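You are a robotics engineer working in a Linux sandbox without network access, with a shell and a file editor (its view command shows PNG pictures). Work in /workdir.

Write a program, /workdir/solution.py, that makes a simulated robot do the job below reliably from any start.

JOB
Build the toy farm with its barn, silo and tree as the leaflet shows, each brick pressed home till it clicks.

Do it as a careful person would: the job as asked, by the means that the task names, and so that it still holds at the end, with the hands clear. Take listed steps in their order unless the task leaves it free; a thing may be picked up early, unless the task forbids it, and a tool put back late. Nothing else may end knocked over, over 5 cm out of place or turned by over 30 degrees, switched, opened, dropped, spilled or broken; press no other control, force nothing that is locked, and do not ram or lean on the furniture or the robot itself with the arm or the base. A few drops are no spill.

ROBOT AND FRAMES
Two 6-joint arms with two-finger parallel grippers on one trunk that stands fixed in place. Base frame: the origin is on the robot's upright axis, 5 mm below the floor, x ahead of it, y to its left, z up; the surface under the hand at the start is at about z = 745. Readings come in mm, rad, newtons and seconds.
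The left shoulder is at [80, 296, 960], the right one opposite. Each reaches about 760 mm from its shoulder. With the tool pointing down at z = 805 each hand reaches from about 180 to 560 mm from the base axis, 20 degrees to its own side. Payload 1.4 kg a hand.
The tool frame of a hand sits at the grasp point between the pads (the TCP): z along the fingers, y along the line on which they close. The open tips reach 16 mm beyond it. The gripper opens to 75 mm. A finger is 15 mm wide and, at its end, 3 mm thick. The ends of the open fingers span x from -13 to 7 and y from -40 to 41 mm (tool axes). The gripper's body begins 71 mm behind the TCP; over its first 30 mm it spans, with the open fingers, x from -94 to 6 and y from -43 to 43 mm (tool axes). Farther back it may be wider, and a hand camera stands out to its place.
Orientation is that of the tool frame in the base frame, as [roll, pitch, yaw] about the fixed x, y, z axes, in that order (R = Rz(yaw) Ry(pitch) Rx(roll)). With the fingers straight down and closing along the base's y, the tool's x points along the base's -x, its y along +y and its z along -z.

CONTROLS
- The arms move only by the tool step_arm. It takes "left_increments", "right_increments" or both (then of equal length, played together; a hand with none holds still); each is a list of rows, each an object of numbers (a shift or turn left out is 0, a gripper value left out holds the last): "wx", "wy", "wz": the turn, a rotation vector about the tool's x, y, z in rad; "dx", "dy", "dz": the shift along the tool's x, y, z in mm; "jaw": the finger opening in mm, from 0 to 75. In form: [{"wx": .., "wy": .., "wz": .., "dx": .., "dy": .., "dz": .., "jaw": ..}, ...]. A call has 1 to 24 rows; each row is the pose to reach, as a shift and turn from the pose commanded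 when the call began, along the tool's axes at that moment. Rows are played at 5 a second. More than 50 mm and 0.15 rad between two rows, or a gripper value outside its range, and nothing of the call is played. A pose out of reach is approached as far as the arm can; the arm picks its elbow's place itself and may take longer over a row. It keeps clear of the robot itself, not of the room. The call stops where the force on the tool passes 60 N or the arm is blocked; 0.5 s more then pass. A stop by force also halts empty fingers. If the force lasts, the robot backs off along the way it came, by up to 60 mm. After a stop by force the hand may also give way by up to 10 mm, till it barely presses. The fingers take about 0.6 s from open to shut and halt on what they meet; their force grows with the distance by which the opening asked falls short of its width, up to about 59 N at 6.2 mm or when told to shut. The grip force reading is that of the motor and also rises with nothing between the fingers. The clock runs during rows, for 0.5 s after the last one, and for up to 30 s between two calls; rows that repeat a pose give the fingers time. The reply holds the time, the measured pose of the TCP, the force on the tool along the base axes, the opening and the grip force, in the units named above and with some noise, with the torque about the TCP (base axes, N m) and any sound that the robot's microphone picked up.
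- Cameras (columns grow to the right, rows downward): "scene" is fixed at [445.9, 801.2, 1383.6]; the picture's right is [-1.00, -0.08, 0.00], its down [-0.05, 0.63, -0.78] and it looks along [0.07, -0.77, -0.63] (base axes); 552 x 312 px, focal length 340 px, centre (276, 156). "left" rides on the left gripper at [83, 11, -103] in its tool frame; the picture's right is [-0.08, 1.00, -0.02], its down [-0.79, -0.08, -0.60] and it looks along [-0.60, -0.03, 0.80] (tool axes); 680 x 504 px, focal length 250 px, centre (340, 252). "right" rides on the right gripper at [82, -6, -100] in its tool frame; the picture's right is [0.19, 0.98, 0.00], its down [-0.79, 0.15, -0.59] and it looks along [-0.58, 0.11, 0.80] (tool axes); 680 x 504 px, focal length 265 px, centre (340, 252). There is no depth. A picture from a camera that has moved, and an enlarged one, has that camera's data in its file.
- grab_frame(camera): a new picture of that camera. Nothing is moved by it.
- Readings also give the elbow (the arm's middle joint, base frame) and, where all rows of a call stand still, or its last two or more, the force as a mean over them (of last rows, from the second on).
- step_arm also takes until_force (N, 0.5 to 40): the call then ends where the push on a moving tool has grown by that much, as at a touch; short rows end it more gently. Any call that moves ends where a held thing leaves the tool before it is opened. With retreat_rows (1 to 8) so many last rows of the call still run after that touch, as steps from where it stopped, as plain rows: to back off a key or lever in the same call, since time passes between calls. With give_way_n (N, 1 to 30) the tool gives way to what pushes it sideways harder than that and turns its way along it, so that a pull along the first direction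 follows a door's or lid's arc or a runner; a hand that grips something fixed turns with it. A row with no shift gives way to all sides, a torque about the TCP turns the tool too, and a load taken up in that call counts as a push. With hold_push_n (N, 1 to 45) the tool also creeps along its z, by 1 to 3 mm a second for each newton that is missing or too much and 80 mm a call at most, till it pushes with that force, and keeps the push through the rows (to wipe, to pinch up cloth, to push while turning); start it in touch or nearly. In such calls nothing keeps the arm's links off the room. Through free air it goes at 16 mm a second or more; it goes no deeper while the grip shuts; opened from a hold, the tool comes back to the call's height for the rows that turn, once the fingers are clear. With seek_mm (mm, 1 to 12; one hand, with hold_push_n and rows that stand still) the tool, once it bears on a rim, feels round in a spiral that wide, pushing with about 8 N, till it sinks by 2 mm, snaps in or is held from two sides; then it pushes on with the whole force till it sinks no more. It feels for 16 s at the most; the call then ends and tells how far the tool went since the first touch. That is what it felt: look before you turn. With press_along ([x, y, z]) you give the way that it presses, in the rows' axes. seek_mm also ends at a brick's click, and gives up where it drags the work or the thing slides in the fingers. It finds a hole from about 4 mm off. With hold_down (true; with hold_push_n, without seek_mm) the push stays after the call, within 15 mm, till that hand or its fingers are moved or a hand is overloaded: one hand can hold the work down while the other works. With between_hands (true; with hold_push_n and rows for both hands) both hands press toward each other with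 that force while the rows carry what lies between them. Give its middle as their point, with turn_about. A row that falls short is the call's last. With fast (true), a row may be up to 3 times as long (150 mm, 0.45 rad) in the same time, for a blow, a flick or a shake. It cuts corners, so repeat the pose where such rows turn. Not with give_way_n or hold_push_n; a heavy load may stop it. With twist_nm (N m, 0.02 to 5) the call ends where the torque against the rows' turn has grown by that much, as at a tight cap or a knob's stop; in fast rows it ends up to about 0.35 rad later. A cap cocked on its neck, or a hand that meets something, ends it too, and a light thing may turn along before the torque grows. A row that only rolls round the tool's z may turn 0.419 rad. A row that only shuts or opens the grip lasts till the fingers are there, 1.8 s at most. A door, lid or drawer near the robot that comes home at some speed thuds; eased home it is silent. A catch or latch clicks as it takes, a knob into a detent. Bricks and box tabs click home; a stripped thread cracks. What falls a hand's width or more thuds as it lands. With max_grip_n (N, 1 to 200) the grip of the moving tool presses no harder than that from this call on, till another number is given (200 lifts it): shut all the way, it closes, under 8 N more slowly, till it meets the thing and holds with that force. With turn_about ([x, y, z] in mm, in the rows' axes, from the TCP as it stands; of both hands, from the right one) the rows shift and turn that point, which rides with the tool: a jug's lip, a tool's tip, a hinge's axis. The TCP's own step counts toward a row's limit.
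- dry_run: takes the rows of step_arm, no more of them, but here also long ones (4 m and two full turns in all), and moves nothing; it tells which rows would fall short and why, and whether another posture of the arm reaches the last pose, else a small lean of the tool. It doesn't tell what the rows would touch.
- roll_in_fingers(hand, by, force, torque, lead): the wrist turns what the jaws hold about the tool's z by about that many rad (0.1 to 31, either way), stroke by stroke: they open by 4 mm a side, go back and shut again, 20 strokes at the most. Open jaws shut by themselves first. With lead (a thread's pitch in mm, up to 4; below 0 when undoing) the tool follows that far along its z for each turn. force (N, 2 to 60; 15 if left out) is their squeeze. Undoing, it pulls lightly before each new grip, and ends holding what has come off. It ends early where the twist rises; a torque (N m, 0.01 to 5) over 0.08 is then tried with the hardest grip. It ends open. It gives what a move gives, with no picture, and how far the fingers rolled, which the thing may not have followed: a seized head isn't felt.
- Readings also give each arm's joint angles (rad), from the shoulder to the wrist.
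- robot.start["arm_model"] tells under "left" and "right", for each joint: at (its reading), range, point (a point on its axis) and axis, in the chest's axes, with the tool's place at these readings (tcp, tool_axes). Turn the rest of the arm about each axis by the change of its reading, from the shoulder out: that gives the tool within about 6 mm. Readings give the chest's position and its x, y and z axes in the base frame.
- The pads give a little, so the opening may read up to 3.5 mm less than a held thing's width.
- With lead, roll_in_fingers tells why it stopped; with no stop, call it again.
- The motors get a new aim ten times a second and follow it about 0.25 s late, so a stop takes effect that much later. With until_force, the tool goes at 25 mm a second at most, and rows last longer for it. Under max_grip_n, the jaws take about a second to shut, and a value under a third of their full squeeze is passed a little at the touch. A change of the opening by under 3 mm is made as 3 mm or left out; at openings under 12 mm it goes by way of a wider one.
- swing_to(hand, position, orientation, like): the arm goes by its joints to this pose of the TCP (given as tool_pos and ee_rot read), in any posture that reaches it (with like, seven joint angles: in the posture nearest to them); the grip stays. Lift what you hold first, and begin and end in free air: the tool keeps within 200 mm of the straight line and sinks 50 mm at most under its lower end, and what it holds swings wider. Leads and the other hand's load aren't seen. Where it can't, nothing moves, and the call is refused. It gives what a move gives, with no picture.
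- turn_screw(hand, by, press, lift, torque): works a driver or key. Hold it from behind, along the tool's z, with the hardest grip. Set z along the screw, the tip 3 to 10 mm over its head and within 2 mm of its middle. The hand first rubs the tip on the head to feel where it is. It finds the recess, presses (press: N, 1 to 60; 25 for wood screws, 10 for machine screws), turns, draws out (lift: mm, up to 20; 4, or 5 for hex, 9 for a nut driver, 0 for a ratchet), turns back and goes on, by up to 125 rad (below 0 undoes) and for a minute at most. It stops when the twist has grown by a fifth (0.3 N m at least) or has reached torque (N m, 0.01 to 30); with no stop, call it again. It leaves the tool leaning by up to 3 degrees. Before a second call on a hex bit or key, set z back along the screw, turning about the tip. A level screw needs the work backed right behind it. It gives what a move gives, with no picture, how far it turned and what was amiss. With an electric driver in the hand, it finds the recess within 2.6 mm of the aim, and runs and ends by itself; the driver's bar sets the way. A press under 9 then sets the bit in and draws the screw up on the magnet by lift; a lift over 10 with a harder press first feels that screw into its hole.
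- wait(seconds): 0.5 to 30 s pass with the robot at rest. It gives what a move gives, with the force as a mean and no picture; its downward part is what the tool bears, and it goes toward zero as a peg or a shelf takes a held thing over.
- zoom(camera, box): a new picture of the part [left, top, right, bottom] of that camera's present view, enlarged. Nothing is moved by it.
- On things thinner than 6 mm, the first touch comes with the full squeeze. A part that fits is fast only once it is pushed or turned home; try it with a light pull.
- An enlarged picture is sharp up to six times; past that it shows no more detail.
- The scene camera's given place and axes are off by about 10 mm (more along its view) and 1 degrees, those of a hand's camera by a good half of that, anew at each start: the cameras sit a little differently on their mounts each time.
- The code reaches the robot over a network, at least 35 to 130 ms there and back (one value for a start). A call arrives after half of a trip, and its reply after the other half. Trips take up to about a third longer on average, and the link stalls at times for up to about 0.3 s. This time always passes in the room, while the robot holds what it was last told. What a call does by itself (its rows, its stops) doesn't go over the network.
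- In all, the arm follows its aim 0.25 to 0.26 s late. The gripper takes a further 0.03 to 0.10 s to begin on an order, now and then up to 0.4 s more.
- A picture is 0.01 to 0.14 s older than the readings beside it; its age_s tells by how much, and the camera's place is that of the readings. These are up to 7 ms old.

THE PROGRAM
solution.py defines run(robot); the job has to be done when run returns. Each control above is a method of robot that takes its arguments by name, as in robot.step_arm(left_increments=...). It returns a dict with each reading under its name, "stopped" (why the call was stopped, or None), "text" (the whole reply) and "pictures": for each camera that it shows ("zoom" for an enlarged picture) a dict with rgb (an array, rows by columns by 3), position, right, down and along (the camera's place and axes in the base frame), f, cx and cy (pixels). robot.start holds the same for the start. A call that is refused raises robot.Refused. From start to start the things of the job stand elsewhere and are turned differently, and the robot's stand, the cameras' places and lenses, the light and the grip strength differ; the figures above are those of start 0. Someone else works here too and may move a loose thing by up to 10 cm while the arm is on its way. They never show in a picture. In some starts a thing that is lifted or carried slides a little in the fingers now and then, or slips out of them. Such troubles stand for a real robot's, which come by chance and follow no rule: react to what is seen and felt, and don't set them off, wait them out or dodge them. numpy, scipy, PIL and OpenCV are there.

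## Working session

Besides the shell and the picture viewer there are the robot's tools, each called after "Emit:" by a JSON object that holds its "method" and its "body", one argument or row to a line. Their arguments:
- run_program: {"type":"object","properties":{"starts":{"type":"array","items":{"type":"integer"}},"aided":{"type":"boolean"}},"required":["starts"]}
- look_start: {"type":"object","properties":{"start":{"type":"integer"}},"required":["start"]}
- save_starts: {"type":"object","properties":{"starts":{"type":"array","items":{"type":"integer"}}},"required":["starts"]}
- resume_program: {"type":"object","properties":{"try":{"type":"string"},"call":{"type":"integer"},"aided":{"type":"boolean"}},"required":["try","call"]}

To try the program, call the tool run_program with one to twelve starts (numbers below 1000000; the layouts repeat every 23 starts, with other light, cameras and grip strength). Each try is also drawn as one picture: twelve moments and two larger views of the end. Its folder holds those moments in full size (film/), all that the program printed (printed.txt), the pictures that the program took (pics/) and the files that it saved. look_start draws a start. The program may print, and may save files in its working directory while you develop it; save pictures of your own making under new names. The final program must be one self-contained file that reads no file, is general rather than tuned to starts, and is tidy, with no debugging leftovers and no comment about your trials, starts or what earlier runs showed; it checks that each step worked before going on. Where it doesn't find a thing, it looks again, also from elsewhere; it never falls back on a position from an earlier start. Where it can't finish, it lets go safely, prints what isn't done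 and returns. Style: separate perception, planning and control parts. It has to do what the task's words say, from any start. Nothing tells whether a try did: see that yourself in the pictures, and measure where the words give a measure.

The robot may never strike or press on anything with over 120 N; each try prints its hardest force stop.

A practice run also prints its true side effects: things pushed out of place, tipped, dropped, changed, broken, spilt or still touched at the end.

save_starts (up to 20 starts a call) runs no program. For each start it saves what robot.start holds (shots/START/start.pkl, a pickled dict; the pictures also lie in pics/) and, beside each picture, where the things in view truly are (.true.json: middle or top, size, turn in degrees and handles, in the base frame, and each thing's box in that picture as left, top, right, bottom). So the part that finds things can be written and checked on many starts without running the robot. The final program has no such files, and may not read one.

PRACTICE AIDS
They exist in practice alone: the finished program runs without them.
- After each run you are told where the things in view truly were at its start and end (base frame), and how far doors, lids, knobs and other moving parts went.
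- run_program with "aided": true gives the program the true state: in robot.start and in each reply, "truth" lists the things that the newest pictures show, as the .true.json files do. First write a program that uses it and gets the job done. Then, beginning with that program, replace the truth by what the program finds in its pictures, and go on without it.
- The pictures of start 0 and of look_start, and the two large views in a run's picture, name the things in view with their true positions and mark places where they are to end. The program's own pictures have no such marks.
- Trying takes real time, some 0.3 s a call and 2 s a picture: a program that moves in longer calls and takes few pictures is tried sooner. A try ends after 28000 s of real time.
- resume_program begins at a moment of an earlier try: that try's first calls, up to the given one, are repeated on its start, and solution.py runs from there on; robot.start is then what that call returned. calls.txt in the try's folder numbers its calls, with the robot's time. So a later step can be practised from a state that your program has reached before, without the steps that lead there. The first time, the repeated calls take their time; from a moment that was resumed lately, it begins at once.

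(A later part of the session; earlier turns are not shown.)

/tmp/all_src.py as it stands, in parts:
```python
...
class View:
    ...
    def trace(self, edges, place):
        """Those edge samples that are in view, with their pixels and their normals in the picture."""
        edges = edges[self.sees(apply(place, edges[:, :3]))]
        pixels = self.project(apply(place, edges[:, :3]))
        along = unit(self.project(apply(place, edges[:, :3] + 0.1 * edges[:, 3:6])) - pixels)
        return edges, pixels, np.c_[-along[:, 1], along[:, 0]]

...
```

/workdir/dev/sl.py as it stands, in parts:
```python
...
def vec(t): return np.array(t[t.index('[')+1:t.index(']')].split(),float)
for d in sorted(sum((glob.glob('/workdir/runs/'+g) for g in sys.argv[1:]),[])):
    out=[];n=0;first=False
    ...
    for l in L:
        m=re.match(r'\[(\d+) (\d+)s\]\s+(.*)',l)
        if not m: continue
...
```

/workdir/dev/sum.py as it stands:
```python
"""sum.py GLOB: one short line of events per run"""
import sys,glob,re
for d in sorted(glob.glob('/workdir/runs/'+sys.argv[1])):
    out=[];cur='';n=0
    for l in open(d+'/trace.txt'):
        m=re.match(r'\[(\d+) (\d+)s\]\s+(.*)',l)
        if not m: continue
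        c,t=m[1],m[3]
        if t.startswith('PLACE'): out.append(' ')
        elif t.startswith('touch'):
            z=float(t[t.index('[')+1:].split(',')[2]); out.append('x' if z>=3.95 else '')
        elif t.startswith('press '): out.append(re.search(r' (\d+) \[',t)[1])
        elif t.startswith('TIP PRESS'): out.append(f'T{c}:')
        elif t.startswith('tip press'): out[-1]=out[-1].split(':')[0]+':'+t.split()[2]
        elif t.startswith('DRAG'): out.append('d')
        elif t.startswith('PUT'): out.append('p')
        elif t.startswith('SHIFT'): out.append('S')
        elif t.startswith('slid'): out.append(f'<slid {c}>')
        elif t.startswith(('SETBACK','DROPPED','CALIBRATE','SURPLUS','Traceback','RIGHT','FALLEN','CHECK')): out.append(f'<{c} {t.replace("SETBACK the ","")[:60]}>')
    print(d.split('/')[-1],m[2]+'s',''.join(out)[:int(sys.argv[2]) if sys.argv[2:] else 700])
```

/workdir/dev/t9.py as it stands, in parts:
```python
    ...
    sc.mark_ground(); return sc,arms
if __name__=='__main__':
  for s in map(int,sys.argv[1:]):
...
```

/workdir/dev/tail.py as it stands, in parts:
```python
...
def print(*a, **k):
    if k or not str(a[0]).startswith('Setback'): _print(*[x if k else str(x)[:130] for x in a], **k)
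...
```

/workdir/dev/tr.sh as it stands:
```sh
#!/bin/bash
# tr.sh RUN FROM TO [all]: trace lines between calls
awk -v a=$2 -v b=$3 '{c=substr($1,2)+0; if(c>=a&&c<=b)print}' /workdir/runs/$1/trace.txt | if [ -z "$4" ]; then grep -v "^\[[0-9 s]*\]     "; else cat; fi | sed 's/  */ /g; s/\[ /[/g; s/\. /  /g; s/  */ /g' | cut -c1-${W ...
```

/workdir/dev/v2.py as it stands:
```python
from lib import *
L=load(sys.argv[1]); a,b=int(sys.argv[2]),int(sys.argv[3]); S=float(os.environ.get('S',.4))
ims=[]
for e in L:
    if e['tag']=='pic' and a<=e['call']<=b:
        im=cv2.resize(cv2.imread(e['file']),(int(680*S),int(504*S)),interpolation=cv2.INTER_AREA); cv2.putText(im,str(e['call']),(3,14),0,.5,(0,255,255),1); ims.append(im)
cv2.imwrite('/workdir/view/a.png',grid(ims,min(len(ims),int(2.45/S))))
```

Emit:
{"method": "run_program", "body": {
  "starts": [100,101,102,103,104,105,106,107,108,109,110,111]
}}

```text
start 100: the program ran to its end; ended at 1173 s after 1124 calls; force stops 1, the hardest at 78 N; side effects: none; picture: runs/025_start100/film.png
truly, at the start (base frame, mm): beige base plate middle [422.0, 71.0, 744.0], turned -61.0 degrees; red two-by-three brick middle [323.0, -275.0, 751.0], turned -18.0 degrees; red two-by-three brick middle [481.0, -107.0, 751.0], turned 29.0 degrees; yellow two-by-two brick middle [403.0, -139.0, 751.0], turned -69.0 degrees; red two-by-three brick middle [577.0, 24.0, 751.0], turned -36.0 degrees; red two-by-three brick middle [407.0, -383.0, 751.0], turned -149.0 degrees; white three-by-six building plate middle [262.0, 391.0, 744.0], turned -128.0 degrees; red two-by-three brick middle [673.0, -193.0, 751.0], turned 83.0 degrees; grey two-by-three sloped brick middle [301.0, 156.0, 751.0], turned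 -90.0 degrees; grey two-by-three sloped brick middle [412.0, 381.0, 751.0], turned 151.0 degrees; grey two-by-three sloped brick middle [365.0, -71.0, 751.0], turned 27.0 degrees; grey two-by-three sloped brick middle [588.0, 108.0, 751.0], turned -121.0 degrees; white two-by-three building tile middle [407.0, 498.0, 742.0], turned -161.0 degrees; blue round brick middle [469.0, 220.0, 751.0], turned -67.0 degrees; white round brick middle [579.0, -340.0, 751.0], turned -63.0 degrees; blue round brick middle [308.0, -60.0, 751.0], turned 94.0 degrees
truly, at the end (base frame, mm): beige base plate middle [402.0, 98.0, 744.0], turned -60.0 degrees; red two-by-three brick middle [423.0, 110.0, 757.0], turned 30.0 degrees; red two-by-three brick middle [391.0, 165.0, 757.0], turned 30.0 degrees; yellow two-by-two brick middle [414.0, 142.0, 757.0], turned -60.0 degrees; red two-by-three brick middle [423.0, 110.0, 776.0], turned -150.0 degrees; white three-by-six building plate middle [407.0, 138.0, 789.0], turned 120.0 degrees; red two-by-three brick middle [407.0, 138.0, 802.0], turned -150.0 degrees; grey two-by-three sloped brick middle [399.0, 151.0, 821.0], turned 120.0 degrees; grey two-by-three sloped brick middle [391.0, 165.0, 802.0], turned 120.0 degrees; grey two-by-three sloped brick middle [423.0, 110.0, 802.0], turned -60.0 degrees; grey two-by-three sloped brick middle [415.0, 124.0, 821.0], turned -60.0 degrees; white two-by-three building tile middle [407.0, 138.0, 832.0], turned -150.0 degrees; blue round brick middle [462.0, 59.0, 757.0], turned -60.0 degrees; white round brick middle [462.0, 59.0, 776.0], turned -60.0 degrees; blue round brick middle [462.0, 59.0, 796.0], turned 120.0 degrees; white round brick middle [462.0, 59.0, 815.0], turned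 -60.0 degrees
Not done:

start 101: the program ran to its end; ended at 1115 s after 905 calls; force stops 0; side effects: none; picture: runs/025_start101/film.png
truly, at the start (base frame, mm): beige base plate middle [520.0, 88.0, 751.0], turned -160.0 degrees; red two-by-three brick middle [424.0, -47.0, 758.0], turned 142.0 degrees; red two-by-three brick middle [568.0, 452.0, 758.0], turned 48.0 degrees; yellow two-by-two brick middle [445.0, 379.0, 758.0], turned 141.0 degrees; red two-by-three brick middle [370.0, 472.0, 758.0], turned 41.0 degrees; red two-by-three brick middle [343.0, 97.0, 758.0], turned 150.0 degrees; white three-by-six building plate middle [277.0, 574.0, 751.0], turned -154.0 degrees; red two-by-three brick middle [443.0, 268.0, 758.0], turned -122.0 degrees; grey two-by-three sloped brick middle [513.0, -167.0, 758.0], turned 124.0 degrees; grey two-by-three sloped brick middle [551.0, -38.0, 758.0], turned -68.0 degrees; grey two-by-three sloped brick middle [631.0, 141.0, 758.0], turned 41.0 degrees; grey two-by-three sloped brick middle [650.0, -294.0, 758.0], turned -137.0 degrees; white two-by-three building tile middle [496.0, 303.0, 749.0], turned -37.0 degrees; blue round brick middle [390.0, 160.0, 758.0], turned -87.0 degrees; white round brick middle [412.0, -174.0, 758.0], turned -64.0 degrees; blue round brick middle [546.0, 231.0, 758.0], turned -116.0 degrees
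truly, at the end (base frame, mm): beige base plate middle [460.0, 136.0, 751.0], turned -162.0 degrees; red two-by-three brick middle [528.0, 133.0, 783.0], turned 108.0 degrees; red two-by-three brick middle [498.0, 123.0, 809.0], turned 108.0 degrees; yellow two-by-two brick middle [500.0, 115.0, 764.0], turned 108.0 degrees; red two-by-three brick middle [467.0, 113.0, 783.0], turned -72.0 degrees; red two-by-three brick middle [528.0, 133.0, 764.0], turned 108.0 degrees; white three-by-six building plate middle [498.0, 123.0, 796.0], turned -162.0 degrees; red two-by-three brick middle [467.0, 113.0, 764.0], turned -72.0 degrees; grey two-by-three sloped brick middle [528.0, 133.0, 809.0], turned 18.0 degrees; grey two-by-three sloped brick middle [513.0, 128.0, 828.0], turned 19.0 degrees; grey two-by-three sloped brick middle [482.0, 118.0, 828.0], turned -161.0 degrees; grey two-by-three sloped brick middle [467.0, 113.0, 809.0], turned -162.0 degrees; white two-by-three building tile middle [498.0, 123.0, 839.0], turned -71.0 degrees; blue round brick middle [409.0, 85.0, 764.0], turned -162.0 degrees; white round brick middle [409.0, 85.0, 822.0], turned -72.0 degrees; blue round brick middle [409.0, 85.0, 803.0], turned -162.0 degrees
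Not done:

start 102: the program ran to its end; ended at 1117 s after 847 calls; force stops 0; side effects: none; picture: runs/025_start102/film.png
truly, at the start (base frame, mm): beige base plate middle [470.0, 88.0, 748.0], turned -173.0 degrees; red two-by-three brick middle [502.0, -148.0, 755.0], turned 68.0 degrees; red two-by-three brick middle [462.0, -230.0, 755.0], turned 179.0 degrees; yellow two-by-two brick middle [421.0, 333.0, 755.0], turned 22.0 degrees; red two-by-three brick middle [534.0, -270.0, 755.0], turned -62.0 degrees; red two-by-three brick middle [624.0, 221.0, 755.0], turned -73.0 degrees; white three-by-six building plate middle [325.0, 245.0, 748.0], turned 93.0 degrees; red two-by-three brick middle [513.0, 290.0, 755.0], turned -10.0 degrees; grey two-by-three sloped brick middle [429.0, 453.0, 755.0], turned -111.0 degrees; grey two-by-three sloped brick middle [624.0, 366.0, 755.0], turned 174.0 degrees; grey two-by-three sloped brick middle [677.0, -63.0, 755.0], turned -14.0 degrees; grey two-by-three sloped brick middle [325.0, 348.0, 755.0], turned -31.0 degrees; white two-by-three building tile middle [570.0, 504.0, 746.0], turned 15.0 degrees; blue round brick middle [324.0, -9.0, 755.0], turned -41.0 degrees; white round brick middle [627.0, 116.0, 755.0], turned 2.0 degrees; blue round brick middle [499.0, -35.0, 755.0], turned 132.0 degrees
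truly, at the end (base frame, mm): beige base plate middle [444.0, 115.0, 748.0], turned -174.0 degrees; red two-by-three brick middle [446.0, 91.0, 761.0], turned 96.0 degrees; red two-by-three brick middle [478.0, 95.0, 806.0], turned -84.0 degrees; yellow two-by-two brick middle [479.0, 87.0, 761.0], turned 6.0 degrees; red two-by-three brick middle [446.0, 91.0, 780.0], turned -84.0 degrees; red two-by-three brick middle [510.0, 98.0, 780.0], turned -84.0 degrees; white three-by-six building plate middle [478.0, 95.0, 793.0], turned -174.0 degrees; red two-by-three brick middle [510.0, 98.0, 761.0], turned -84.0 degrees; grey two-by-three sloped brick middle [446.0, 91.0, 806.0], turned -174.0 degrees; grey two-by-three sloped brick middle [494.0, 96.0, 825.0], turned 6.0 degrees; grey two-by-three sloped brick middle [462.0, 93.0, 825.0], turned -174.0 degrees; grey two-by-three sloped brick middle [510.0, 98.0, 806.0], turned 6.0 degrees; white two-by-three building tile middle [478.0, 95.0, 836.0], turned -84.0 degrees; blue round brick middle [384.0, 77.0, 761.0], turned -84.0 degrees; white round brick middle [384.0, 76.0, 819.0], turned 6.0 degrees; blue round brick middle [384.0, 76.0, 800.0], turned -174.0 degrees
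Not done:

start 103: the program ran to its end; ended at 1055 s after 840 calls; force stops 0; side effects: none; picture: runs/025_start103/film.png
truly, at the start (base frame, mm): beige base plate middle [444.0, 62.0, 740.0], turned 20.0 degrees; red two-by-three brick middle [216.0, 471.0, 746.0], turned 97.0 degrees; red two-by-three brick middle [314.0, 297.0, 746.0], turned -92.0 degrees; yellow two-by-two brick middle [300.0, 381.0, 746.0], turned -106.0 degrees; red two-by-three brick middle [584.0, -4.0, 746.0], turned -159.0 degrees; red two-by-three brick middle [451.0, -307.0, 746.0], turned -105.0 degrees; white three-by-six building plate middle [347.0, 544.0, 740.0], turned -32.0 degrees; red two-by-three brick middle [251.0, 205.0, 746.0], turned 115.0 degrees; grey two-by-three sloped brick middle [437.0, -227.0, 746.0], turned 45.0 degrees; grey two-by-three sloped brick middle [618.0, -82.0, 746.0], turned 63.0 degrees; grey two-by-three sloped brick middle [521.0, -107.0, 746.0], turned 146.0 degrees; grey two-by-three sloped brick middle [638.0, -157.0, 746.0], turned 163.0 degrees; white two-by-three building tile middle [446.0, 502.0, 738.0], turned -81.0 degrees; blue round brick middle [351.0, 246.0, 746.0], turned -29.0 degrees; white round brick middle [303.0, 103.0, 746.0], turned 172.0 degrees; blue round brick middle [261.0, 319.0, 746.0], turned 144.0 degrees
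truly, at the end (base frame, mm): beige base plate middle [441.0, 66.0, 740.0], turned 20.0 degrees; red two-by-three brick middle [449.0, 43.0, 753.0], turned -70.0 degrees; yellow two-by-two brick middle [482.0, 46.0, 753.0], turned -70.0 degrees; red two-by-three brick middle [479.0, 54.0, 797.0], turned -70.0 degrees; red two-by-three brick middle [449.0, 43.0, 772.0], turned -70.0 degrees; white three-by-six building plate middle [479.0, 54.0, 785.0], turned 20.0 degrees; red two-by-three brick middle [509.0, 65.0, 753.0], turned 110.0 degrees; grey two-by-three sloped brick middle [509.0, 65.0, 798.0], turned 20.0 degrees; grey two-by-three sloped brick middle [464.0, 48.0, 817.0], turned -160.0 degrees; grey two-by-three sloped brick middle [449.0, 43.0, 798.0], turned -160.0 degrees; white two-by-three building tile middle [479.0, 54.0, 827.0], turned -70.0 degrees; blue round brick middle [391.0, 14.0, 753.0], turned -70.0 degrees; white round brick middle [391.0, 14.0, 810.0], turned -160.0 degrees; blue round brick middle [391.0, 14.0, 791.0], turned 20.0 degrees; white round brick middle [391.0, 14.0, 772.0], turned 20.0 degrees; grey round brick middle [391.0, 14.0, 830.0], turned -160.0 degrees
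Not done:

start 104: the program ran to its end; ended at 902 s after 761 calls; force stops 0; side effects: none; picture: runs/025_start104/film.png
truly, at the start (base frame, mm): beige base plate middle [391.0, -2.0, 741.0], turned 18.0 degrees; red two-by-three brick middle [531.0, -186.0, 747.0], turned 60.0 degrees; red two-by-three brick middle [559.0, 120.0, 747.0], turned -118.0 degrees; yellow two-by-two brick middle [581.0, -13.0, 747.0], turned -26.0 degrees; red two-by-three brick middle [364.0, 143.0, 747.0], turned -77.0 degrees; red two-by-three brick middle [256.0, 425.0, 747.0], turned -63.0 degrees; white three-by-six building plate middle [413.0, 374.0, 741.0], turned -86.0 degrees; red two-by-three brick middle [604.0, 476.0, 747.0], turned -25.0 degrees; grey two-by-three sloped brick middle [437.0, -332.0, 747.0], turned 96.0 degrees; grey two-by-three sloped brick middle [303.0, 528.0, 747.0], turned 107.0 degrees; grey two-by-three sloped brick middle [581.0, -133.0, 747.0], turned 61.0 degrees; grey two-by-three sloped brick middle [430.0, -241.0, 747.0], turned 45.0 degrees; white two-by-three building tile middle [557.0, 279.0, 739.0], turned 35.0 degrees; blue round brick middle [419.0, 497.0, 747.0], turned 176.0 degrees; white round brick middle [575.0, 180.0, 747.0], turned -38.0 degrees; blue round brick middle [505.0, 31.0, 747.0], turned 23.0 degrees
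truly, at the end (base frame, mm): beige base plate middle [386.0, 1.0, 741.0], turned 18.0 degrees; red two-by-three brick middle [393.0, -22.0, 754.0], turned 108.0 degrees; red two-by-three brick middle [393.0, -22.0, 773.0], turned -72.0 degrees; yellow two-by-two brick middle [426.0, -20.0, 754.0], turned -72.0 degrees; red two-by-three brick middle [454.0, -2.0, 754.0], turned -72.0 degrees; red two-by-three brick middle [454.0, -2.0, 773.0], turned 108.0 degrees; white three-by-six building plate middle [423.0, -12.0, 786.0], turned -162.0 degrees; red two-by-three brick middle [423.0, -12.0, 799.0], turned 108.0 degrees; grey two-by-three sloped brick middle [393.0, -22.0, 798.0], turned -162.0 degrees; grey two-by-three sloped brick middle [408.0, -17.0, 818.0], turned -162.0 degrees; grey two-by-three sloped brick middle [439.0, -7.0, 818.0], turned 18.0 degrees; grey two-by-three sloped brick middle [454.0, -2.0, 798.0], turned 17.0 degrees; white two-by-three building tile middle [423.0, -12.0, 828.0], turned -72.0 degrees; blue round brick middle [334.0, -49.0, 754.0], turned 108.0 degrees; white round brick middle [334.0, -48.0, 811.0], turned -72.0 degrees; blue round brick middle [334.0, -48.0, 792.0], turned -72.0 degrees
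Not done:

start 105: the program ran to its end; ended at 874 s after 695 calls; force stops 0; side effects: none; picture: runs/025_start105/film.png
truly, at the start (base frame, mm): beige base plate middle [517.0, 16.0, 748.0], turned -5.0 degrees; red two-by-three brick middle [545.0, 295.0, 755.0], turned -11.0 degrees; red two-by-three brick middle [542.0, 432.0, 755.0], turned 2.0 degrees; yellow two-by-two brick middle [315.0, 520.0, 755.0], turned 23.0 degrees; red two-by-three brick middle [381.0, 64.0, 755.0], turned -166.0 degrees; red two-by-three brick middle [592.0, -143.0, 755.0], turned -12.0 degrees; white three-by-six building plate middle [403.0, 190.0, 748.0], turned -92.0 degrees; red two-by-three brick middle [470.0, -105.0, 755.0], turned 106.0 degrees; grey two-by-three sloped brick middle [424.0, 322.0, 755.0], turned 136.0 degrees; grey two-by-three sloped brick middle [510.0, 224.0, 755.0], turned -84.0 degrees; grey two-by-three sloped brick middle [442.0, -255.0, 755.0], turned -173.0 degrees; grey two-by-three sloped brick middle [281.0, 370.0, 755.0], turned 16.0 degrees; white two-by-three building tile middle [658.0, 436.0, 746.0], turned 118.0 degrees; blue round brick middle [312.0, 23.0, 755.0], turned -168.0 degrees; white round brick middle [572.0, -210.0, 755.0], turned -117.0 degrees; blue round brick middle [466.0, 367.0, 755.0], turned 14.0 degrees
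truly, at the end (base frame, mm): beige base plate middle [421.0, 28.0, 748.0], turned -6.0 degrees; red two-by-three brick middle [423.0, 52.0, 761.0], turned -96.0 degrees; red two-by-three brick middle [423.0, 52.0, 780.0], turned -96.0 degrees; yellow two-by-two brick middle [392.0, 63.0, 761.0], turned -6.0 degrees; red two-by-three brick middle [359.0, 58.0, 761.0], turned -96.0 degrees; red two-by-three brick middle [391.0, 55.0, 806.0], turned 84.0 degrees; white three-by-six building plate middle [391.0, 55.0, 793.0], turned -6.0 degrees; red two-by-three brick middle [359.0, 58.0, 780.0], turned 84.0 degrees; grey two-by-three sloped brick middle [375.0, 56.0, 825.0], turned 174.0 degrees; grey two-by-three sloped brick middle [423.0, 52.0, 806.0], turned -6.0 degrees; grey two-by-three sloped brick middle [359.0, 58.0, 806.0], turned 174.0 degrees; grey two-by-three sloped brick middle [407.0, 53.0, 825.0], turned -6.0 degrees; white two-by-three building tile middle [391.0, 55.0, 836.0], turned 84.0 degrees; blue round brick middle [488.0, 53.0, 800.0], turned 174.0 degrees; white round brick middle [488.0, 53.0, 780.0], turned -96.0 degrees; blue round brick middle [488.0, 53.0, 761.0], turned -6.0 degrees
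Not done:

start 106: the program ran to its end; ended at 1027 s after 864 calls; force stops 0; side effects: none; picture: runs/025_start106/film.png
truly, at the start (base frame, mm): beige base plate middle [405.0, -33.0, 744.0], turned -159.0 degrees; red two-by-three brick middle [330.0, -448.0, 750.0], turned 153.0 degrees; red two-by-three brick middle [563.0, 26.0, 750.0], turned -34.0 degrees; yellow two-by-two brick middle [551.0, -497.0, 750.0], turned 141.0 degrees; red two-by-three brick middle [567.0, -37.0, 750.0], turned -43.0 degrees; red two-by-three brick middle [493.0, 269.0, 750.0], turned 106.0 degrees; white three-by-six building plate middle [376.0, 151.0, 744.0], turned -74.0 degrees; red two-by-three brick middle [511.0, -295.0, 750.0], turned 2.0 degrees; grey two-by-three sloped brick middle [442.0, -518.0, 750.0], turned 134.0 degrees; grey two-by-three sloped brick middle [701.0, 338.0, 750.0], turned 115.0 degrees; grey two-by-three sloped brick middle [471.0, -191.0, 750.0], turned -64.0 degrees; grey two-by-three sloped brick middle [568.0, 228.0, 750.0], turned 47.0 degrees; white two-by-three building tile middle [687.0, 213.0, 742.0], turned 136.0 degrees; blue round brick middle [509.0, -382.0, 750.0], turned 155.0 degrees; white round brick middle [615.0, 63.0, 750.0], turned -91.0 degrees; blue round brick middle [550.0, 120.0, 750.0], turned -154.0 degrees
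truly, at the end (base frame, mm): beige base plate middle [403.0, -32.0, 744.0], turned -159.0 degrees; red two-by-three brick middle [412.0, -54.0, 757.0], turned 111.0 degrees; red two-by-three brick middle [412.0, -54.0, 776.0], turned -69.0 degrees; yellow two-by-two brick middle [445.0, -51.0, 757.0], turned -159.0 degrees; red two-by-three brick middle [442.0, -43.0, 802.0], turned -69.0 degrees; red two-by-three brick middle [472.0, -32.0, 776.0], turned 111.0 degrees; white three-by-six building plate middle [442.0, -43.0, 789.0], turned 21.0 degrees; red two-by-three brick middle [472.0, -32.0, 757.0], turned -69.0 degrees; grey two-by-three sloped brick middle [412.0, -54.0, 802.0], turned -159.0 degrees; grey two-by-three sloped brick middle [427.0, -49.0, 821.0], turned -159.0 degrees; grey two-by-three sloped brick middle [472.0, -32.0, 802.0], turned 21.0 degrees; grey two-by-three sloped brick middle [457.0, -37.0, 821.0], turned 21.0 degrees; white two-by-three building tile middle [442.0, -43.0, 832.0], turned 111.0 degrees; blue round brick middle [355.0, -85.0, 795.0], turned -159.0 degrees; white round brick middle [355.0, -85.0, 814.0], turned -69.0 degrees; blue round brick middle [355.0, -85.0, 757.0], turned -159.0 degrees
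Not done:

start 107: the program ran to its end; ended at 977 s after 753 calls; force stops 0; side effects: none; picture: runs/025_start107/film.png
truly, at the start (base frame, mm): beige base plate middle [533.0, 53.0, 753.0], turned 174.0 degrees; red two-by-three brick middle [554.0, 173.0, 760.0], turned 2.0 degrees; red two-by-three brick middle [378.0, 173.0, 760.0], turned 138.0 degrees; yellow two-by-two brick middle [373.0, 99.0, 760.0], turned 88.0 degrees; red two-by-three brick middle [531.0, -187.0, 760.0], turned 45.0 degrees; red two-by-three brick middle [640.0, -164.0, 760.0], turned 128.0 degrees; white three-by-six building plate middle [663.0, 106.0, 753.0], turned 78.0 degrees; red two-by-three brick middle [387.0, -264.0, 760.0], turned -62.0 degrees; grey two-by-three sloped brick middle [378.0, 283.0, 760.0], turned -170.0 degrees; grey two-by-three sloped brick middle [360.0, -38.0, 760.0], turned 147.0 degrees; grey two-by-three sloped brick middle [496.0, -72.0, 760.0], turned -179.0 degrees; grey two-by-three sloped brick middle [410.0, 424.0, 760.0], turned 166.0 degrees; white two-by-three building tile middle [565.0, 554.0, 751.0], turned 36.0 degrees; blue round brick middle [304.0, 141.0, 760.0], turned -123.0 degrees; white round brick middle [676.0, 204.0, 760.0], turned 145.0 degrees; blue round brick middle [618.0, 435.0, 760.0], turned 77.0 degrees
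truly, at the end (base frame, mm): beige base plate middle [411.0, 67.0, 753.0], turned 175.0 degrees; red two-by-three brick middle [413.0, 91.0, 766.0], turned 85.0 degrees; red two-by-three brick middle [349.0, 96.0, 766.0], turned 85.0 degrees; yellow two-by-two brick middle [382.0, 102.0, 766.0], turned 175.0 degrees; red two-by-three brick middle [349.0, 96.0, 785.0], turned 86.0 degrees; red two-by-three brick middle [381.0, 94.0, 811.0], turned 85.0 degrees; white three-by-six building plate middle [381.0, 94.0, 798.0], turned 175.0 degrees; red two-by-three brick middle [413.0, 91.0, 785.0], turned 85.0 degrees; grey two-by-three sloped brick middle [413.0, 91.0, 811.0], turned -5.0 degrees; grey two-by-three sloped brick middle [349.0, 96.0, 811.0], turned 176.0 degrees; grey two-by-three sloped brick middle [397.0, 93.0, 830.0], turned -5.0 degrees; grey two-by-three sloped brick middle [365.0, 95.0, 830.0], turned 176.0 degrees; white two-by-three building tile middle [381.0, 94.0, 841.0], turned -95.0 degrees; blue round brick middle [477.0, 94.0, 766.0], turned 175.0 degrees; white round brick middle [477.0, 94.0, 824.0], turned 86.0 degrees; blue round brick middle [477.0, 94.0, 805.0], turned -5.0 degrees
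Not done:

start 108: the program ran to its end; ended at 1192 s after 944 calls; force stops 0; side effects: none; picture: runs/025_start108/film.png
truly, at the start (base frame, mm): beige base plate middle [506.0, -135.0, 747.0], turned -102.0 degrees; red two-by-three brick middle [517.0, -359.0, 753.0], turned -80.0 degrees; red two-by-three brick middle [379.0, -113.0, 753.0], turned -132.0 degrees; yellow two-by-two brick middle [475.0, -256.0, 753.0], turned 145.0 degrees; red two-by-three brick middle [535.0, 231.0, 753.0], turned 38.0 degrees; red two-by-three brick middle [474.0, 311.0, 753.0], turned 148.0 degrees; white three-by-six building plate middle [673.0, 197.0, 747.0], turned 70.0 degrees; red two-by-three brick middle [359.0, 53.0, 753.0], turned -88.0 degrees; grey two-by-three sloped brick middle [304.0, -167.0, 753.0], turned -137.0 degrees; grey two-by-three sloped brick middle [453.0, -434.0, 753.0], turned -1.0 degrees; grey two-by-three sloped brick middle [355.0, 208.0, 753.0], turned 13.0 degrees; grey two-by-three sloped brick middle [374.0, -334.0, 753.0], turned 133.0 degrees; white two-by-three building tile middle [519.0, 119.0, 744.0], turned -87.0 degrees; blue round brick middle [276.0, -486.0, 753.0], turned -31.0 degrees; white round brick middle [603.0, 352.0, 753.0], turned -35.0 degrees; blue round brick middle [288.0, -75.0, 753.0], turned 171.0 degrees
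truly, at the end (base frame, mm): beige base plate middle [462.0, -135.0, 747.0], turned -103.0 degrees; red two-by-three brick middle [486.0, -140.0, 759.0], turned -12.0 degrees; red two-by-three brick middle [500.0, -78.0, 759.0], turned 167.0 degrees; yellow two-by-two brick middle [501.0, -111.0, 760.0], turned 168.0 degrees; red two-by-three brick middle [493.0, -109.0, 804.0], turned -12.0 degrees; red two-by-three brick middle [486.0, -140.0, 779.0], turned -12.0 degrees; white three-by-six building plate middle [493.0, -109.0, 791.0], turned 78.0 degrees; red two-by-three brick middle [500.0, -78.0, 779.0], turned 168.0 degrees; grey two-by-three sloped brick middle [486.0, -140.0, 804.0], turned -102.0 degrees; grey two-by-three sloped brick middle [500.0, -78.0, 804.0], turned 78.0 degrees; grey two-by-three sloped brick middle [496.0, -93.0, 823.0], turned 77.0 degrees; grey two-by-three sloped brick middle [489.0, -124.0, 823.0], turned -103.0 degrees; white two-by-three building tile middle [493.0, -109.0, 834.0], turned 167.0 degrees; blue round brick middle [480.0, -204.0, 798.0], turned -13.0 degrees; white round brick middle [480.0, -204.0, 817.0], turned -102.0 degrees; blue round brick middle [480.0, -204.0, 759.0], turned 77.0 degrees
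Not done:

start 109: the program ran to its end; ended at 1145 s after 921 calls; force stops 0; side effects: none; picture: runs/025_start109/film.png
truly, at the start (base frame, mm): beige base plate middle [542.0, 104.0, 748.0], turned -72.0 degrees; red two-by-three brick middle [443.0, -148.0, 754.0], turned -29.0 degrees; red two-by-three brick middle [457.0, -351.0, 754.0], turned -128.0 degrees; yellow two-by-two brick middle [615.0, 234.0, 754.0], turned 151.0 degrees; red two-by-three brick middle [402.0, -253.0, 754.0], turned 93.0 degrees; red two-by-three brick middle [630.0, -52.0, 754.0], turned -20.0 degrees; white three-by-six building plate middle [405.0, 318.0, 748.0], turned -17.0 degrees; red two-by-three brick middle [649.0, -278.0, 754.0], turned -149.0 degrees; grey two-by-three sloped brick middle [430.0, -4.0, 754.0], turned 51.0 degrees; grey two-by-three sloped brick middle [659.0, 10.0, 754.0], turned -16.0 degrees; grey two-by-three sloped brick middle [478.0, -241.0, 754.0], turned -11.0 degrees; grey two-by-three sloped brick middle [700.0, 454.0, 754.0], turned -8.0 degrees; white two-by-three building tile middle [378.0, 488.0, 746.0], turned -129.0 degrees; blue round brick middle [407.0, 385.0, 754.0], turned -4.0 degrees; white round brick middle [497.0, 375.0, 754.0], turned 40.0 degrees; blue round brick middle [605.0, 527.0, 754.0], turned 68.0 degrees
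truly, at the end (base frame, mm): beige base plate middle [451.0, 156.0, 748.0], turned -73.0 degrees; red two-by-three brick middle [455.0, 224.0, 780.0], turned 17.0 degrees; red two-by-three brick middle [474.0, 163.0, 761.0], turned -163.0 degrees; yellow two-by-two brick middle [472.0, 196.0, 761.0], turned 107.0 degrees; red two-by-three brick middle [455.0, 224.0, 761.0], turned -163.0 degrees; red two-by-three brick middle [464.0, 193.0, 805.0], turned 17.0 degrees; white three-by-six building plate middle [464.0, 193.0, 793.0], turned -73.0 degrees; red two-by-three brick middle [473.0, 163.0, 780.0], turned -163.0 degrees; grey two-by-three sloped brick middle [454.0, 224.0, 805.0], turned 107.0 degrees; grey two-by-three sloped brick middle [469.0, 178.0, 825.0], turned -73.0 degrees; grey two-by-three sloped brick middle [473.0, 163.0, 805.0], turned -73.0 degrees; grey two-by-three sloped brick middle [459.0, 209.0, 825.0], turned 107.0 degrees; white two-by-three building tile middle [464.0, 193.0, 835.0], turned -163.0 degrees; blue round brick middle [500.0, 104.0, 761.0], turned -73.0 degrees; white round brick middle [500.0, 104.0, 780.0], turned 17.0 degrees; blue round brick middle [500.0, 104.0, 799.0], turned 17.0 degrees
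Not done:

start 110: the program ran to its end; ended at 965 s after 805 calls; force stops 0; side effects: none; picture: runs/025_start110/film.png
truly, at the start (base frame, mm): beige base plate middle [412.0, 127.0, 738.0], turned 17.0 degrees; red two-by-three brick middle [242.0, 414.0, 744.0], turned -64.0 degrees; red two-by-three brick middle [506.0, -79.0, 744.0], turned 108.0 degrees; yellow two-by-two brick middle [565.0, -35.0, 744.0], turned 11.0 degrees; red two-by-three brick middle [452.0, -210.0, 744.0], turned -90.0 degrees; red two-by-three brick middle [327.0, 508.0, 744.0], turned 89.0 degrees; white three-by-six building plate middle [329.0, 326.0, 738.0], turned 24.0 degrees; red two-by-three brick middle [603.0, 171.0, 744.0], turned -136.0 degrees; grey two-by-three sloped brick middle [462.0, -139.0, 744.0], turned 106.0 degrees; grey two-by-three sloped brick middle [351.0, -84.0, 744.0], turned 37.0 degrees; grey two-by-three sloped brick middle [375.0, -166.0, 744.0], turned 158.0 degrees; grey two-by-three sloped brick middle [412.0, 548.0, 744.0], turned 17.0 degrees; white two-by-three building tile middle [447.0, 275.0, 736.0], turned -90.0 degrees; blue round brick middle [640.0, -7.0, 744.0], turned 23.0 degrees; white round brick middle [389.0, 267.0, 744.0], turned 170.0 degrees; blue round brick middle [479.0, 475.0, 744.0], turned 74.0 degrees
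truly, at the end (base frame, mm): beige base plate middle [408.0, 129.0, 738.0], turned 17.0 degrees; red two-by-three brick middle [477.0, 125.0, 770.0], turned -73.0 degrees; red two-by-three brick middle [415.0, 106.0, 750.0], turned 107.0 degrees; yellow two-by-two brick middle [448.0, 108.0, 751.0], turned 17.0 degrees; red two-by-three brick middle [446.0, 115.0, 795.0], turned -73.0 degrees; red two-by-three brick middle [477.0, 125.0, 750.0], turned 107.0 degrees; white three-by-six building plate middle [446.0, 115.0, 782.0], turned 17.0 degrees; red two-by-three brick middle [415.0, 106.0, 770.0], turned -73.0 degrees; grey two-by-three sloped brick middle [431.0, 111.0, 815.0], turned -163.0 degrees; grey two-by-three sloped brick middle [477.0, 125.0, 795.0], turned 17.0 degrees; grey two-by-three sloped brick middle [415.0, 106.0, 795.0], turned -163.0 degrees; grey two-by-three sloped brick middle [461.0, 120.0, 815.0], turned 17.0 degrees; white two-by-three building tile middle [446.0, 115.0, 825.0], turned -73.0 degrees; blue round brick middle [357.0, 80.0, 789.0], turned 17.0 degrees; white round brick middle [357.0, 80.0, 770.0], turned 107.0 degrees; blue round brick middle [357.0, 80.0, 750.0], turned 17.0 degrees
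Not done:

start 111: the program ran to its end; ended at 1052 s after 830 calls; force stops 0; side effects: none; picture: runs/025_start111/film.png
truly, at the start (base frame, mm): beige base plate middle [418.0, 108.0, 749.0], turned -94.0 degrees; red two-by-three brick middle [529.0, -98.0, 756.0], turned -102.0 degrees; red two-by-three brick middle [372.0, 358.0, 756.0], turned -158.0 degrees; yellow two-by-two brick middle [458.0, -154.0, 756.0], turned 21.0 degrees; red two-by-three brick middle [291.0, -256.0, 756.0], turned -66.0 degrees; red two-by-three brick middle [577.0, 226.0, 756.0], turned 101.0 degrees; white three-by-six building plate middle [464.0, 458.0, 749.0], turned 95.0 degrees; red two-by-three brick middle [367.0, -255.0, 756.0], turned -178.0 degrees; grey two-by-three sloped brick middle [324.0, 584.0, 756.0], turned 120.0 degrees; grey two-by-three sloped brick middle [565.0, 121.0, 756.0], turned -127.0 degrees; grey two-by-three sloped brick middle [392.0, 285.0, 756.0], turned 3.0 degrees; grey two-by-three sloped brick middle [309.0, -9.0, 756.0], turned -131.0 degrees; white two-by-three building tile middle [323.0, 227.0, 747.0], turned -68.0 degrees; blue round brick middle [409.0, -28.0, 756.0], turned -47.0 degrees; white round brick middle [418.0, -301.0, 756.0], turned 136.0 degrees; blue round brick middle [626.0, -292.0, 756.0], turned -39.0 degrees
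truly, at the end (base frame, mm): beige base plate middle [416.0, 110.0, 749.0], turned -95.0 degrees; red two-by-three brick middle [440.0, 108.0, 781.0], turned -5.0 degrees; red two-by-three brick middle [445.0, 172.0, 762.0], turned 175.0 degrees; yellow two-by-two brick middle [450.0, 139.0, 762.0], turned -5.0 degrees; red two-by-three brick middle [440.0, 108.0, 762.0], turned -5.0 degrees; white three-by-six building plate middle [442.0, 140.0, 794.0], turned -95.0 degrees; grey two-by-three sloped brick middle [444.0, 156.0, 826.0], turned 85.0 degrees; grey two-by-three sloped brick middle [441.0, 124.0, 826.0], turned -95.0 degrees; grey two-by-three sloped brick middle [440.0, 108.0, 807.0], turned -95.0 degrees; grey two-by-three sloped brick middle [445.0, 172.0, 807.0], turned 85.0 degrees; white two-by-three building tile middle [442.0, 140.0, 837.0], turned -5.0 degrees; blue round brick middle [443.0, 44.0, 762.0], turned -5.0 degrees; white round brick middle [443.0, 43.0, 820.0], turned 175.0 degrees; blue round brick middle [443.0, 43.0, 801.0], turned -5.0 degrees; white round brick middle [443.0, 44.0, 781.0], turned 175.0 degrees; grey round brick middle [389.0, 73.0, 762.0], turned -97.0 degrees
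Giving up: a grey round is missing.
Not done: grey round of step 9, brown round of step 10, green beam of step 10, green brick of step 10
```

```bash
cd /workdir && python dev/sum.py '025_*' 500; grep -n "PICK white round\|PICK grey round" runs/025_start111/trace.txt | tail -1
```

```text
025_start100 1173s  12 xxx<slid 178>p <slid 228>30 12p 12 18 <slid 372>12p xxxxx<525 red brick of step 5 does not go onto its studs> xxxxx<604 red brick of step 5 does not go onto its studs>p<610 red brick has slipped>p xT684:46T699:46T712:46<725 left arm did not get there: stopped in row 2 (left hand): th>T727:18 x12 12d 12 12      <slid 1025><slid 1027>T1031:46T1045:12 12 12
025_start101 1115s pS 12 12 12 18 12 24p 12 12p 18d 12ddp 18 12  12 <slid 704>12 12 12p p 12dp 12
025_start102 1117s S 18 12 24 18 18 38 24<338 red brick is not where it was>p 18 24p 24dp 24 24 12 18 18p 18 18 12 18dp 18
025_start103 1055s  x18 x12 x18 24 18 xT325:38p 24p<400 left arm did not get there: out of reach><407 left arm did not get there: out of reach><414 left arm did not get there: out of reach><420 left arm did not get there: out of reach> 18 18p x24p 24 24 12 18<669 left arm did not get there: out of reach> 18 18 18 12 18 18
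025_start104 902s  18p  18 12 18 xx24 12p 12 12 <slid 419> 18 x18 12   12<657 left arm did not get there: out of reach> x12  12 
025_start105 874s pS 24 18 24 24 24 38 18p 18 24 24 24p 24 18 12 18<549 right arm did not get there: out of reach> 12 12 18 12 12
025_start106 1027s  x18 18 24 24 24<295 white plate is not between the fingers> T394:38 18 24 24 24d 30d 24 12 18 18p 18 18<778 left arm did not get there: out of reach> 18 18 18
025_start107 977s pS 24 12 18 24 24d 38 18p 18p 18 24p 24 24 12 12 12p 24p 18p 12 12 12
025_start108 1192s pS xx12  x18 12p xx12ddddd 24 12p xx12 12p 12 x12p 18 12  12p 12 12  x12d 12
025_start109 1145s pSp 18 xx18p x<slid 235>18p 18p 18 24 18dp 18p 18dp xx18dp 18 18 38 12p 12  xp 12 12 x
025_start110 965s  18 x12 xx18<214 left arm did not get there: out of reach> xT253:46T267:46T281:24 18 38 18<371 red brick is not where it was> 24 18 24 24 24 18 18d 18 12 18 18 x<772 right arm did not get there: out of reach> 18
025_start111 1052s  12p 12 18p 12 12 30 18p 18 18 18p 18 18  12 12 12 T612:<614 grey round of step 9 is not on its studs>
611:[570 738s] PICK white round left [502.6 573.6 752.9] tilt 16.0 width 31.5
```

```bash
cd /workdir && c=$(grep "PICK white round" runs/025_start111/trace.txt | tail -1 | sed 's/\[\([0-9]*\).*/\1/'); W=230 dev/tr.sh 025_start111 $c $((c+32))
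```

```text
[570 738s] PICK white round left [502.6 573.6 752.9] tilt 16.0 width 31.5
[573 748s] close look 0.81 0.88 [0 0 -0 0 0 0.] z -0.05
[573 748s] approach True [-2.3 -2.1 0.4] 0.07
[576 750s] close look 0.73 0.73 [0.1 -0.6 0.6 0 0 -0 ] z 0.53
[581 755s] gripped 31.1 [-0 -0.3 1.3 0 -0.2 -0.3]
[582 756s] PLACE grey round of step 9 left [0 0 0.]
[584 762s] in hand 0.68 0.48 [-1.1 -0 0.7 -0.1 0 -0.2]
[584 762s] sighting 0.54 17
[584 762s] hover [1 3.3 18.9 -0.2 0 0.6]
[586 763s] in hand 0.64 0.53 [-0 -0 -0.1 0 0 0 ]
[586 763s] aligned [-0.45, -2.12, 4.95, -0.58, 0.35, 0.22]
[590 765s] in hand 0.59 0.44 [-0.2 0.1 0.2 -0 0 -0 ]
[590 765s] aligned [1.44, -0.08, 4.93, -0.16, -0.11, 0.16]
[594 769s] in hand 0.58 0.48 [0.1 -0.1 -0.1 0 0 0 ]
[594 769s] aligned [0.34, -0.06, 4.97, -0.07, 0.15, 0.2]
[598 773s] in hand 0.58 0.37 [0 0 -0.1 0 0 0.1]
[598 773s] aligned [0.32, -0.39, 5.04, -0.15, 0.14, 0.13]
[601 777s] in hand 0.49 0.49 [-0.1 -0 0.1 -0.1 0 -0.3]
[601 777s] touch white round [-0.18, -1.5, 3.4, -0.41, 0.28, 0.38] [-0.6 1.7 8.4] 0.0
```

```bash
cd /workdir && W=230 dev/tr.sh 025_start111 602 622;  W=330 dev/tr.sh 025_start103 396 401 | grep -v "in hand"; W=330 dev/tr.sh 025_start110 208 215 | grep -v "in hand"
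```

```text
[606 782s] in hand 0.57 0.44 [0.1 0 -0.1 0.1 0 0.3]
[606 782s] pressed so far [-0.33, -1.6, 3.4, -0.12, -0.03, -0.06] [0.9 0.1 30.4]
[608 784s] in hand 0.52 0.5 [-0 0 -0.1 -0 -0 -0 ]
[608 784s] pressed so far [-0.38, -1.62, 3.43, -0.12, -0.06, -0.06] [-2.8 1.7 37.9]
[612 791s] TIP PRESS grey round of step 9 left [64 32 106.6] 172.0
[614 794s] last built 0.15 0.15 [0.38, -0.08, 2.67, -0.54, 2.21, -1.65]
[614 794s] SETBACK the grey round of step 9 is not on its studs
[616 797s] SEARCH ['white round', 'grey round'] [443.7 43.5 836.9]
[618 799s] SEARCH ['white round', 'grey round'] [443.7 43.5 836.9]
[620 803s] SEARCH ['white round', 'grey round'] [443.7 43.5 836.9]
[397 496s] close look 0.97 0.76 [-0 0 0 -0 -0 -0.] z 0.62
[397 496s] approach True [1.9 -1.2 0.6] -0.44
[399 498s] TEXT step_arm ["left hand out of reach, approached as far as the arm can: row 1 (row 1: the arm would meet the robot's body; short by 7.0 mm and 0.017 rad)"]
[400 499s] SETBACK the left arm did not get there: out of reach
[210 247s] PICK red brick left [243.7 417.8 741 ] tilt 8.0 width 31.5
[213 258s] TEXT step_arm ["left hand out of reach, approached as far as the arm can: row 20 (row 20: the arm would meet the robot's body; short by 6.0 mm and 0.0 rad)"]
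[214 259s] SETBACK the left arm did not get there: out of reach
```

```bash
cd /workdir/dev && python v2.py 025_start111 598 617
```

```text
(no output)
```

View /workdir/view/a.png

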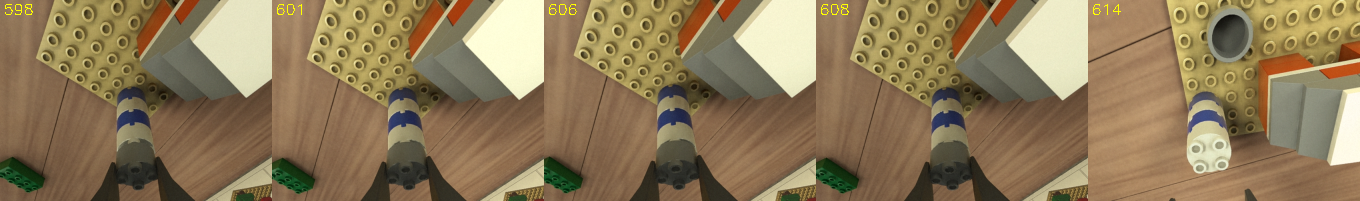

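```bash
cd /workdir && cat > dev/touch.py <<'EOF'
"""touch.py GLOB...: touch poses against outcome"""
import sys,glob,re,numpy as np,collections
rows=[]
for d in sorted(sum((glob.glob('/workdir/runs/'+g) for g in sys.argv[1:]),[])):
    cur=None
    for l in open(d+'/trace.txt'):
        m=re.match(r'\[(\d+) (\d+)s\]\s+(.*)',l)
        if not m: continue
        c,t=m[1],m[3]
        if t.startswith('PLACE'): step=t[6:].split(' left')[0].split(' right')[0]
        if t.startswith('aligned'): al=eval(t[8:])
        if t.startswith('touch'):
            v=eval(t[t.index('['):t.index(']')+1]); cur=dict(run=d.split('/')[-1],call=c,step=step,v=v,out='miss' if v[2]>=3.95 else 'early',al=al,far=[]); rows.append(cur)
        if t.startswith('press '): cur['out']=re.search(r' (\d+) \[',t)[1]
        if t.startswith('pressed so far'): cur['far'].append(eval(t[t.index('['):t.index(']')+1])[2]); cur['out']='none'
if __name__=='__main__':
    T=collections.defaultdict(collections.Counter)
    for r in rows:
        off=np.hypot(*r['v'][:2]); z=r['v'][2]
        T[(np.digitize(z,[2.5,3.0,3.3,3.6,3.8,3.95]),np.digitize(off,[0.4,0.6,0.8,1.0,1.3]))]['ok' if not r['far'] and r['out']!='miss' or r['far'] and r['far'][0]<2.5 else 'miss' if r['out']=='miss' else 'jam']+=1
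    print('rows z<2.5,3,3.3,3.6,3.8,3.95,+  cols off<.4,.6,.8,1,1.3,+   ok/jam/miss')
    for i in range(7): print(' '.join(f"{T[i,j]['ok']:3d}/{T[i,j]['jam']}/{T[i,j]['miss']:<3d}" for j in range(6)))
    for r in rows:
        if r['far'] and r['far'][0]>=1.5: print(r['run'][4:],r['call'],r['step'],r['v'],r['far'],r['out'])
EOF
python dev/touch.py '021*' '025*'; grep -h "out of reach," runs/025*/trace.txt | sed 's/.*as the arm can: //' | cut -c1-150
```

```text
rows z<2.5,3,3.3,3.6,3.8,3.95,+  cols off<.4,.6,.8,1,1.3,+   ok/jam/miss
 43/0/0    11/0/0     9/0/0     4/0/0    10/0/0     2/0/0  
 98/0/0    24/0/0     3/0/0     1/0/0     1/0/0     0/0/0  
105/0/0     2/0/0     1/0/0     0/0/0     0/0/0     0/0/0  
 37/6/0     3/0/0     0/0/0     3/0/0     0/0/0     0/1/0  
  1/2/0     2/1/0     1/0/0     0/1/0     0/0/0     0/0/0  
  2/0/0     1/1/0     1/1/0     1/0/0     0/1/0     0/1/0  
  0/0/3     0/0/7     0/0/13    0/0/15    0/0/14    0/1/18 
start54 290 white plate of step 4 [-0.15, -0.05, 3.57, -0.39, -0.13, 0.06] [2.86] 38
start54 335 grey slope of step 5 [0.41, 0.01, 3.84, 0.1, 0.05, 0.28] [3.59, 3.73] none
start54 720 blue round of step 9 [-0.73, 0.33, 3.78, -0.16, 0.35, -0.34] [3.55, 3.71] none
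start54 895 green brick of step 10 [-0.51, -0.21, 3.74, -0.1, 0.12, -0.03] [3.45, 3.7] none
start56 251 white plate of step 4 [-0.2, -0.01, 3.53, 0.35, -0.59, 0.12] [2.69] 38
start59 556 blue round of step 8 [-1.09, 0.34, 3.88, -0.03, -0.71, -0.52] [3.84, 3.6] none
start65 292 white plate of step 4 [-0.08, -0.05, 3.45, -0.26, 0.03, -0.0] [2.85, 2.82] 46
start100 673 red brick of step 5 [-1.7, -0.08, 3.95, -0.33, -0.85, -0.12] [3.76, 3.75] none
start102 289 white plate of step 4 [-0.08, 0.13, 3.66, 0.18, -0.38, 0.13] [2.9] 38
start103 314 white plate of step 4 [-0.08, -0.04, 3.59, 0.23, 0.12, -0.07] [2.85, 2.81] none
start105 262 white plate of step 4 [-0.07, 0.02, 3.64, 0.08, -0.42, -0.08] [3.0] 38
start106 383 white plate of step 4 [-0.02, 0.04, 3.46, 0.03, -0.11, -0.21] [2.91, 2.88] none
start109 683 blue round of step 8 [-0.28, -0.59, 3.82, -0.63, 0.07, -0.01] [3.6] 38
start110 242 red brick of step 3 [1.73, -1.49, 3.94, -0.14, 0.02, -0.09] [3.78, 3.93] none
start110 338 white plate of step 4 [0.12, -0.05, 3.33, -0.11, -0.01, 0.11] [2.76] 38
start111 601 grey round of step 9 [-0.18, -1.5, 3.4, -0.41, 0.28, 0.38] [3.4, 3.43] none
row 1 (row 1: the arm would meet the robot's body; short by 7.0 mm and 0.017 rad)"]
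row 1 (row 1: the arm would meet the robot's body; short by 8.0 mm and 0.0 rad)"]
row 1 (row 1: the arm would meet the robot's body; short by 8.0 mm and 0.0 rad)"]
row 1 (row 1: the arm would meet the robot's body; short by 10.0 mm and 0.0 rad)"]
row 2 (row 2: the arm would meet the robot's body; short by 7.0 mm and 0.0 rad)"]
row 1 (row 1: the arm would meet the robot's body; short by 7.0 mm and 0.0 rad)"]
row 1 (row 1: the arm would meet the robot's body; short by 4.0 mm and 0.0 rad)"]
row 1 (row 1: the arm would meet the robot's body; short by 6.0 mm and 0.0 rad)"]
row 20 (row 20: the arm would meet the robot's body; short by 6.0 mm and 0.0 rad)"]
row 2 (row 2: the arm would meet the robot's body; short by 4.0 mm and 0.017 rad)", 'heard: click']
```

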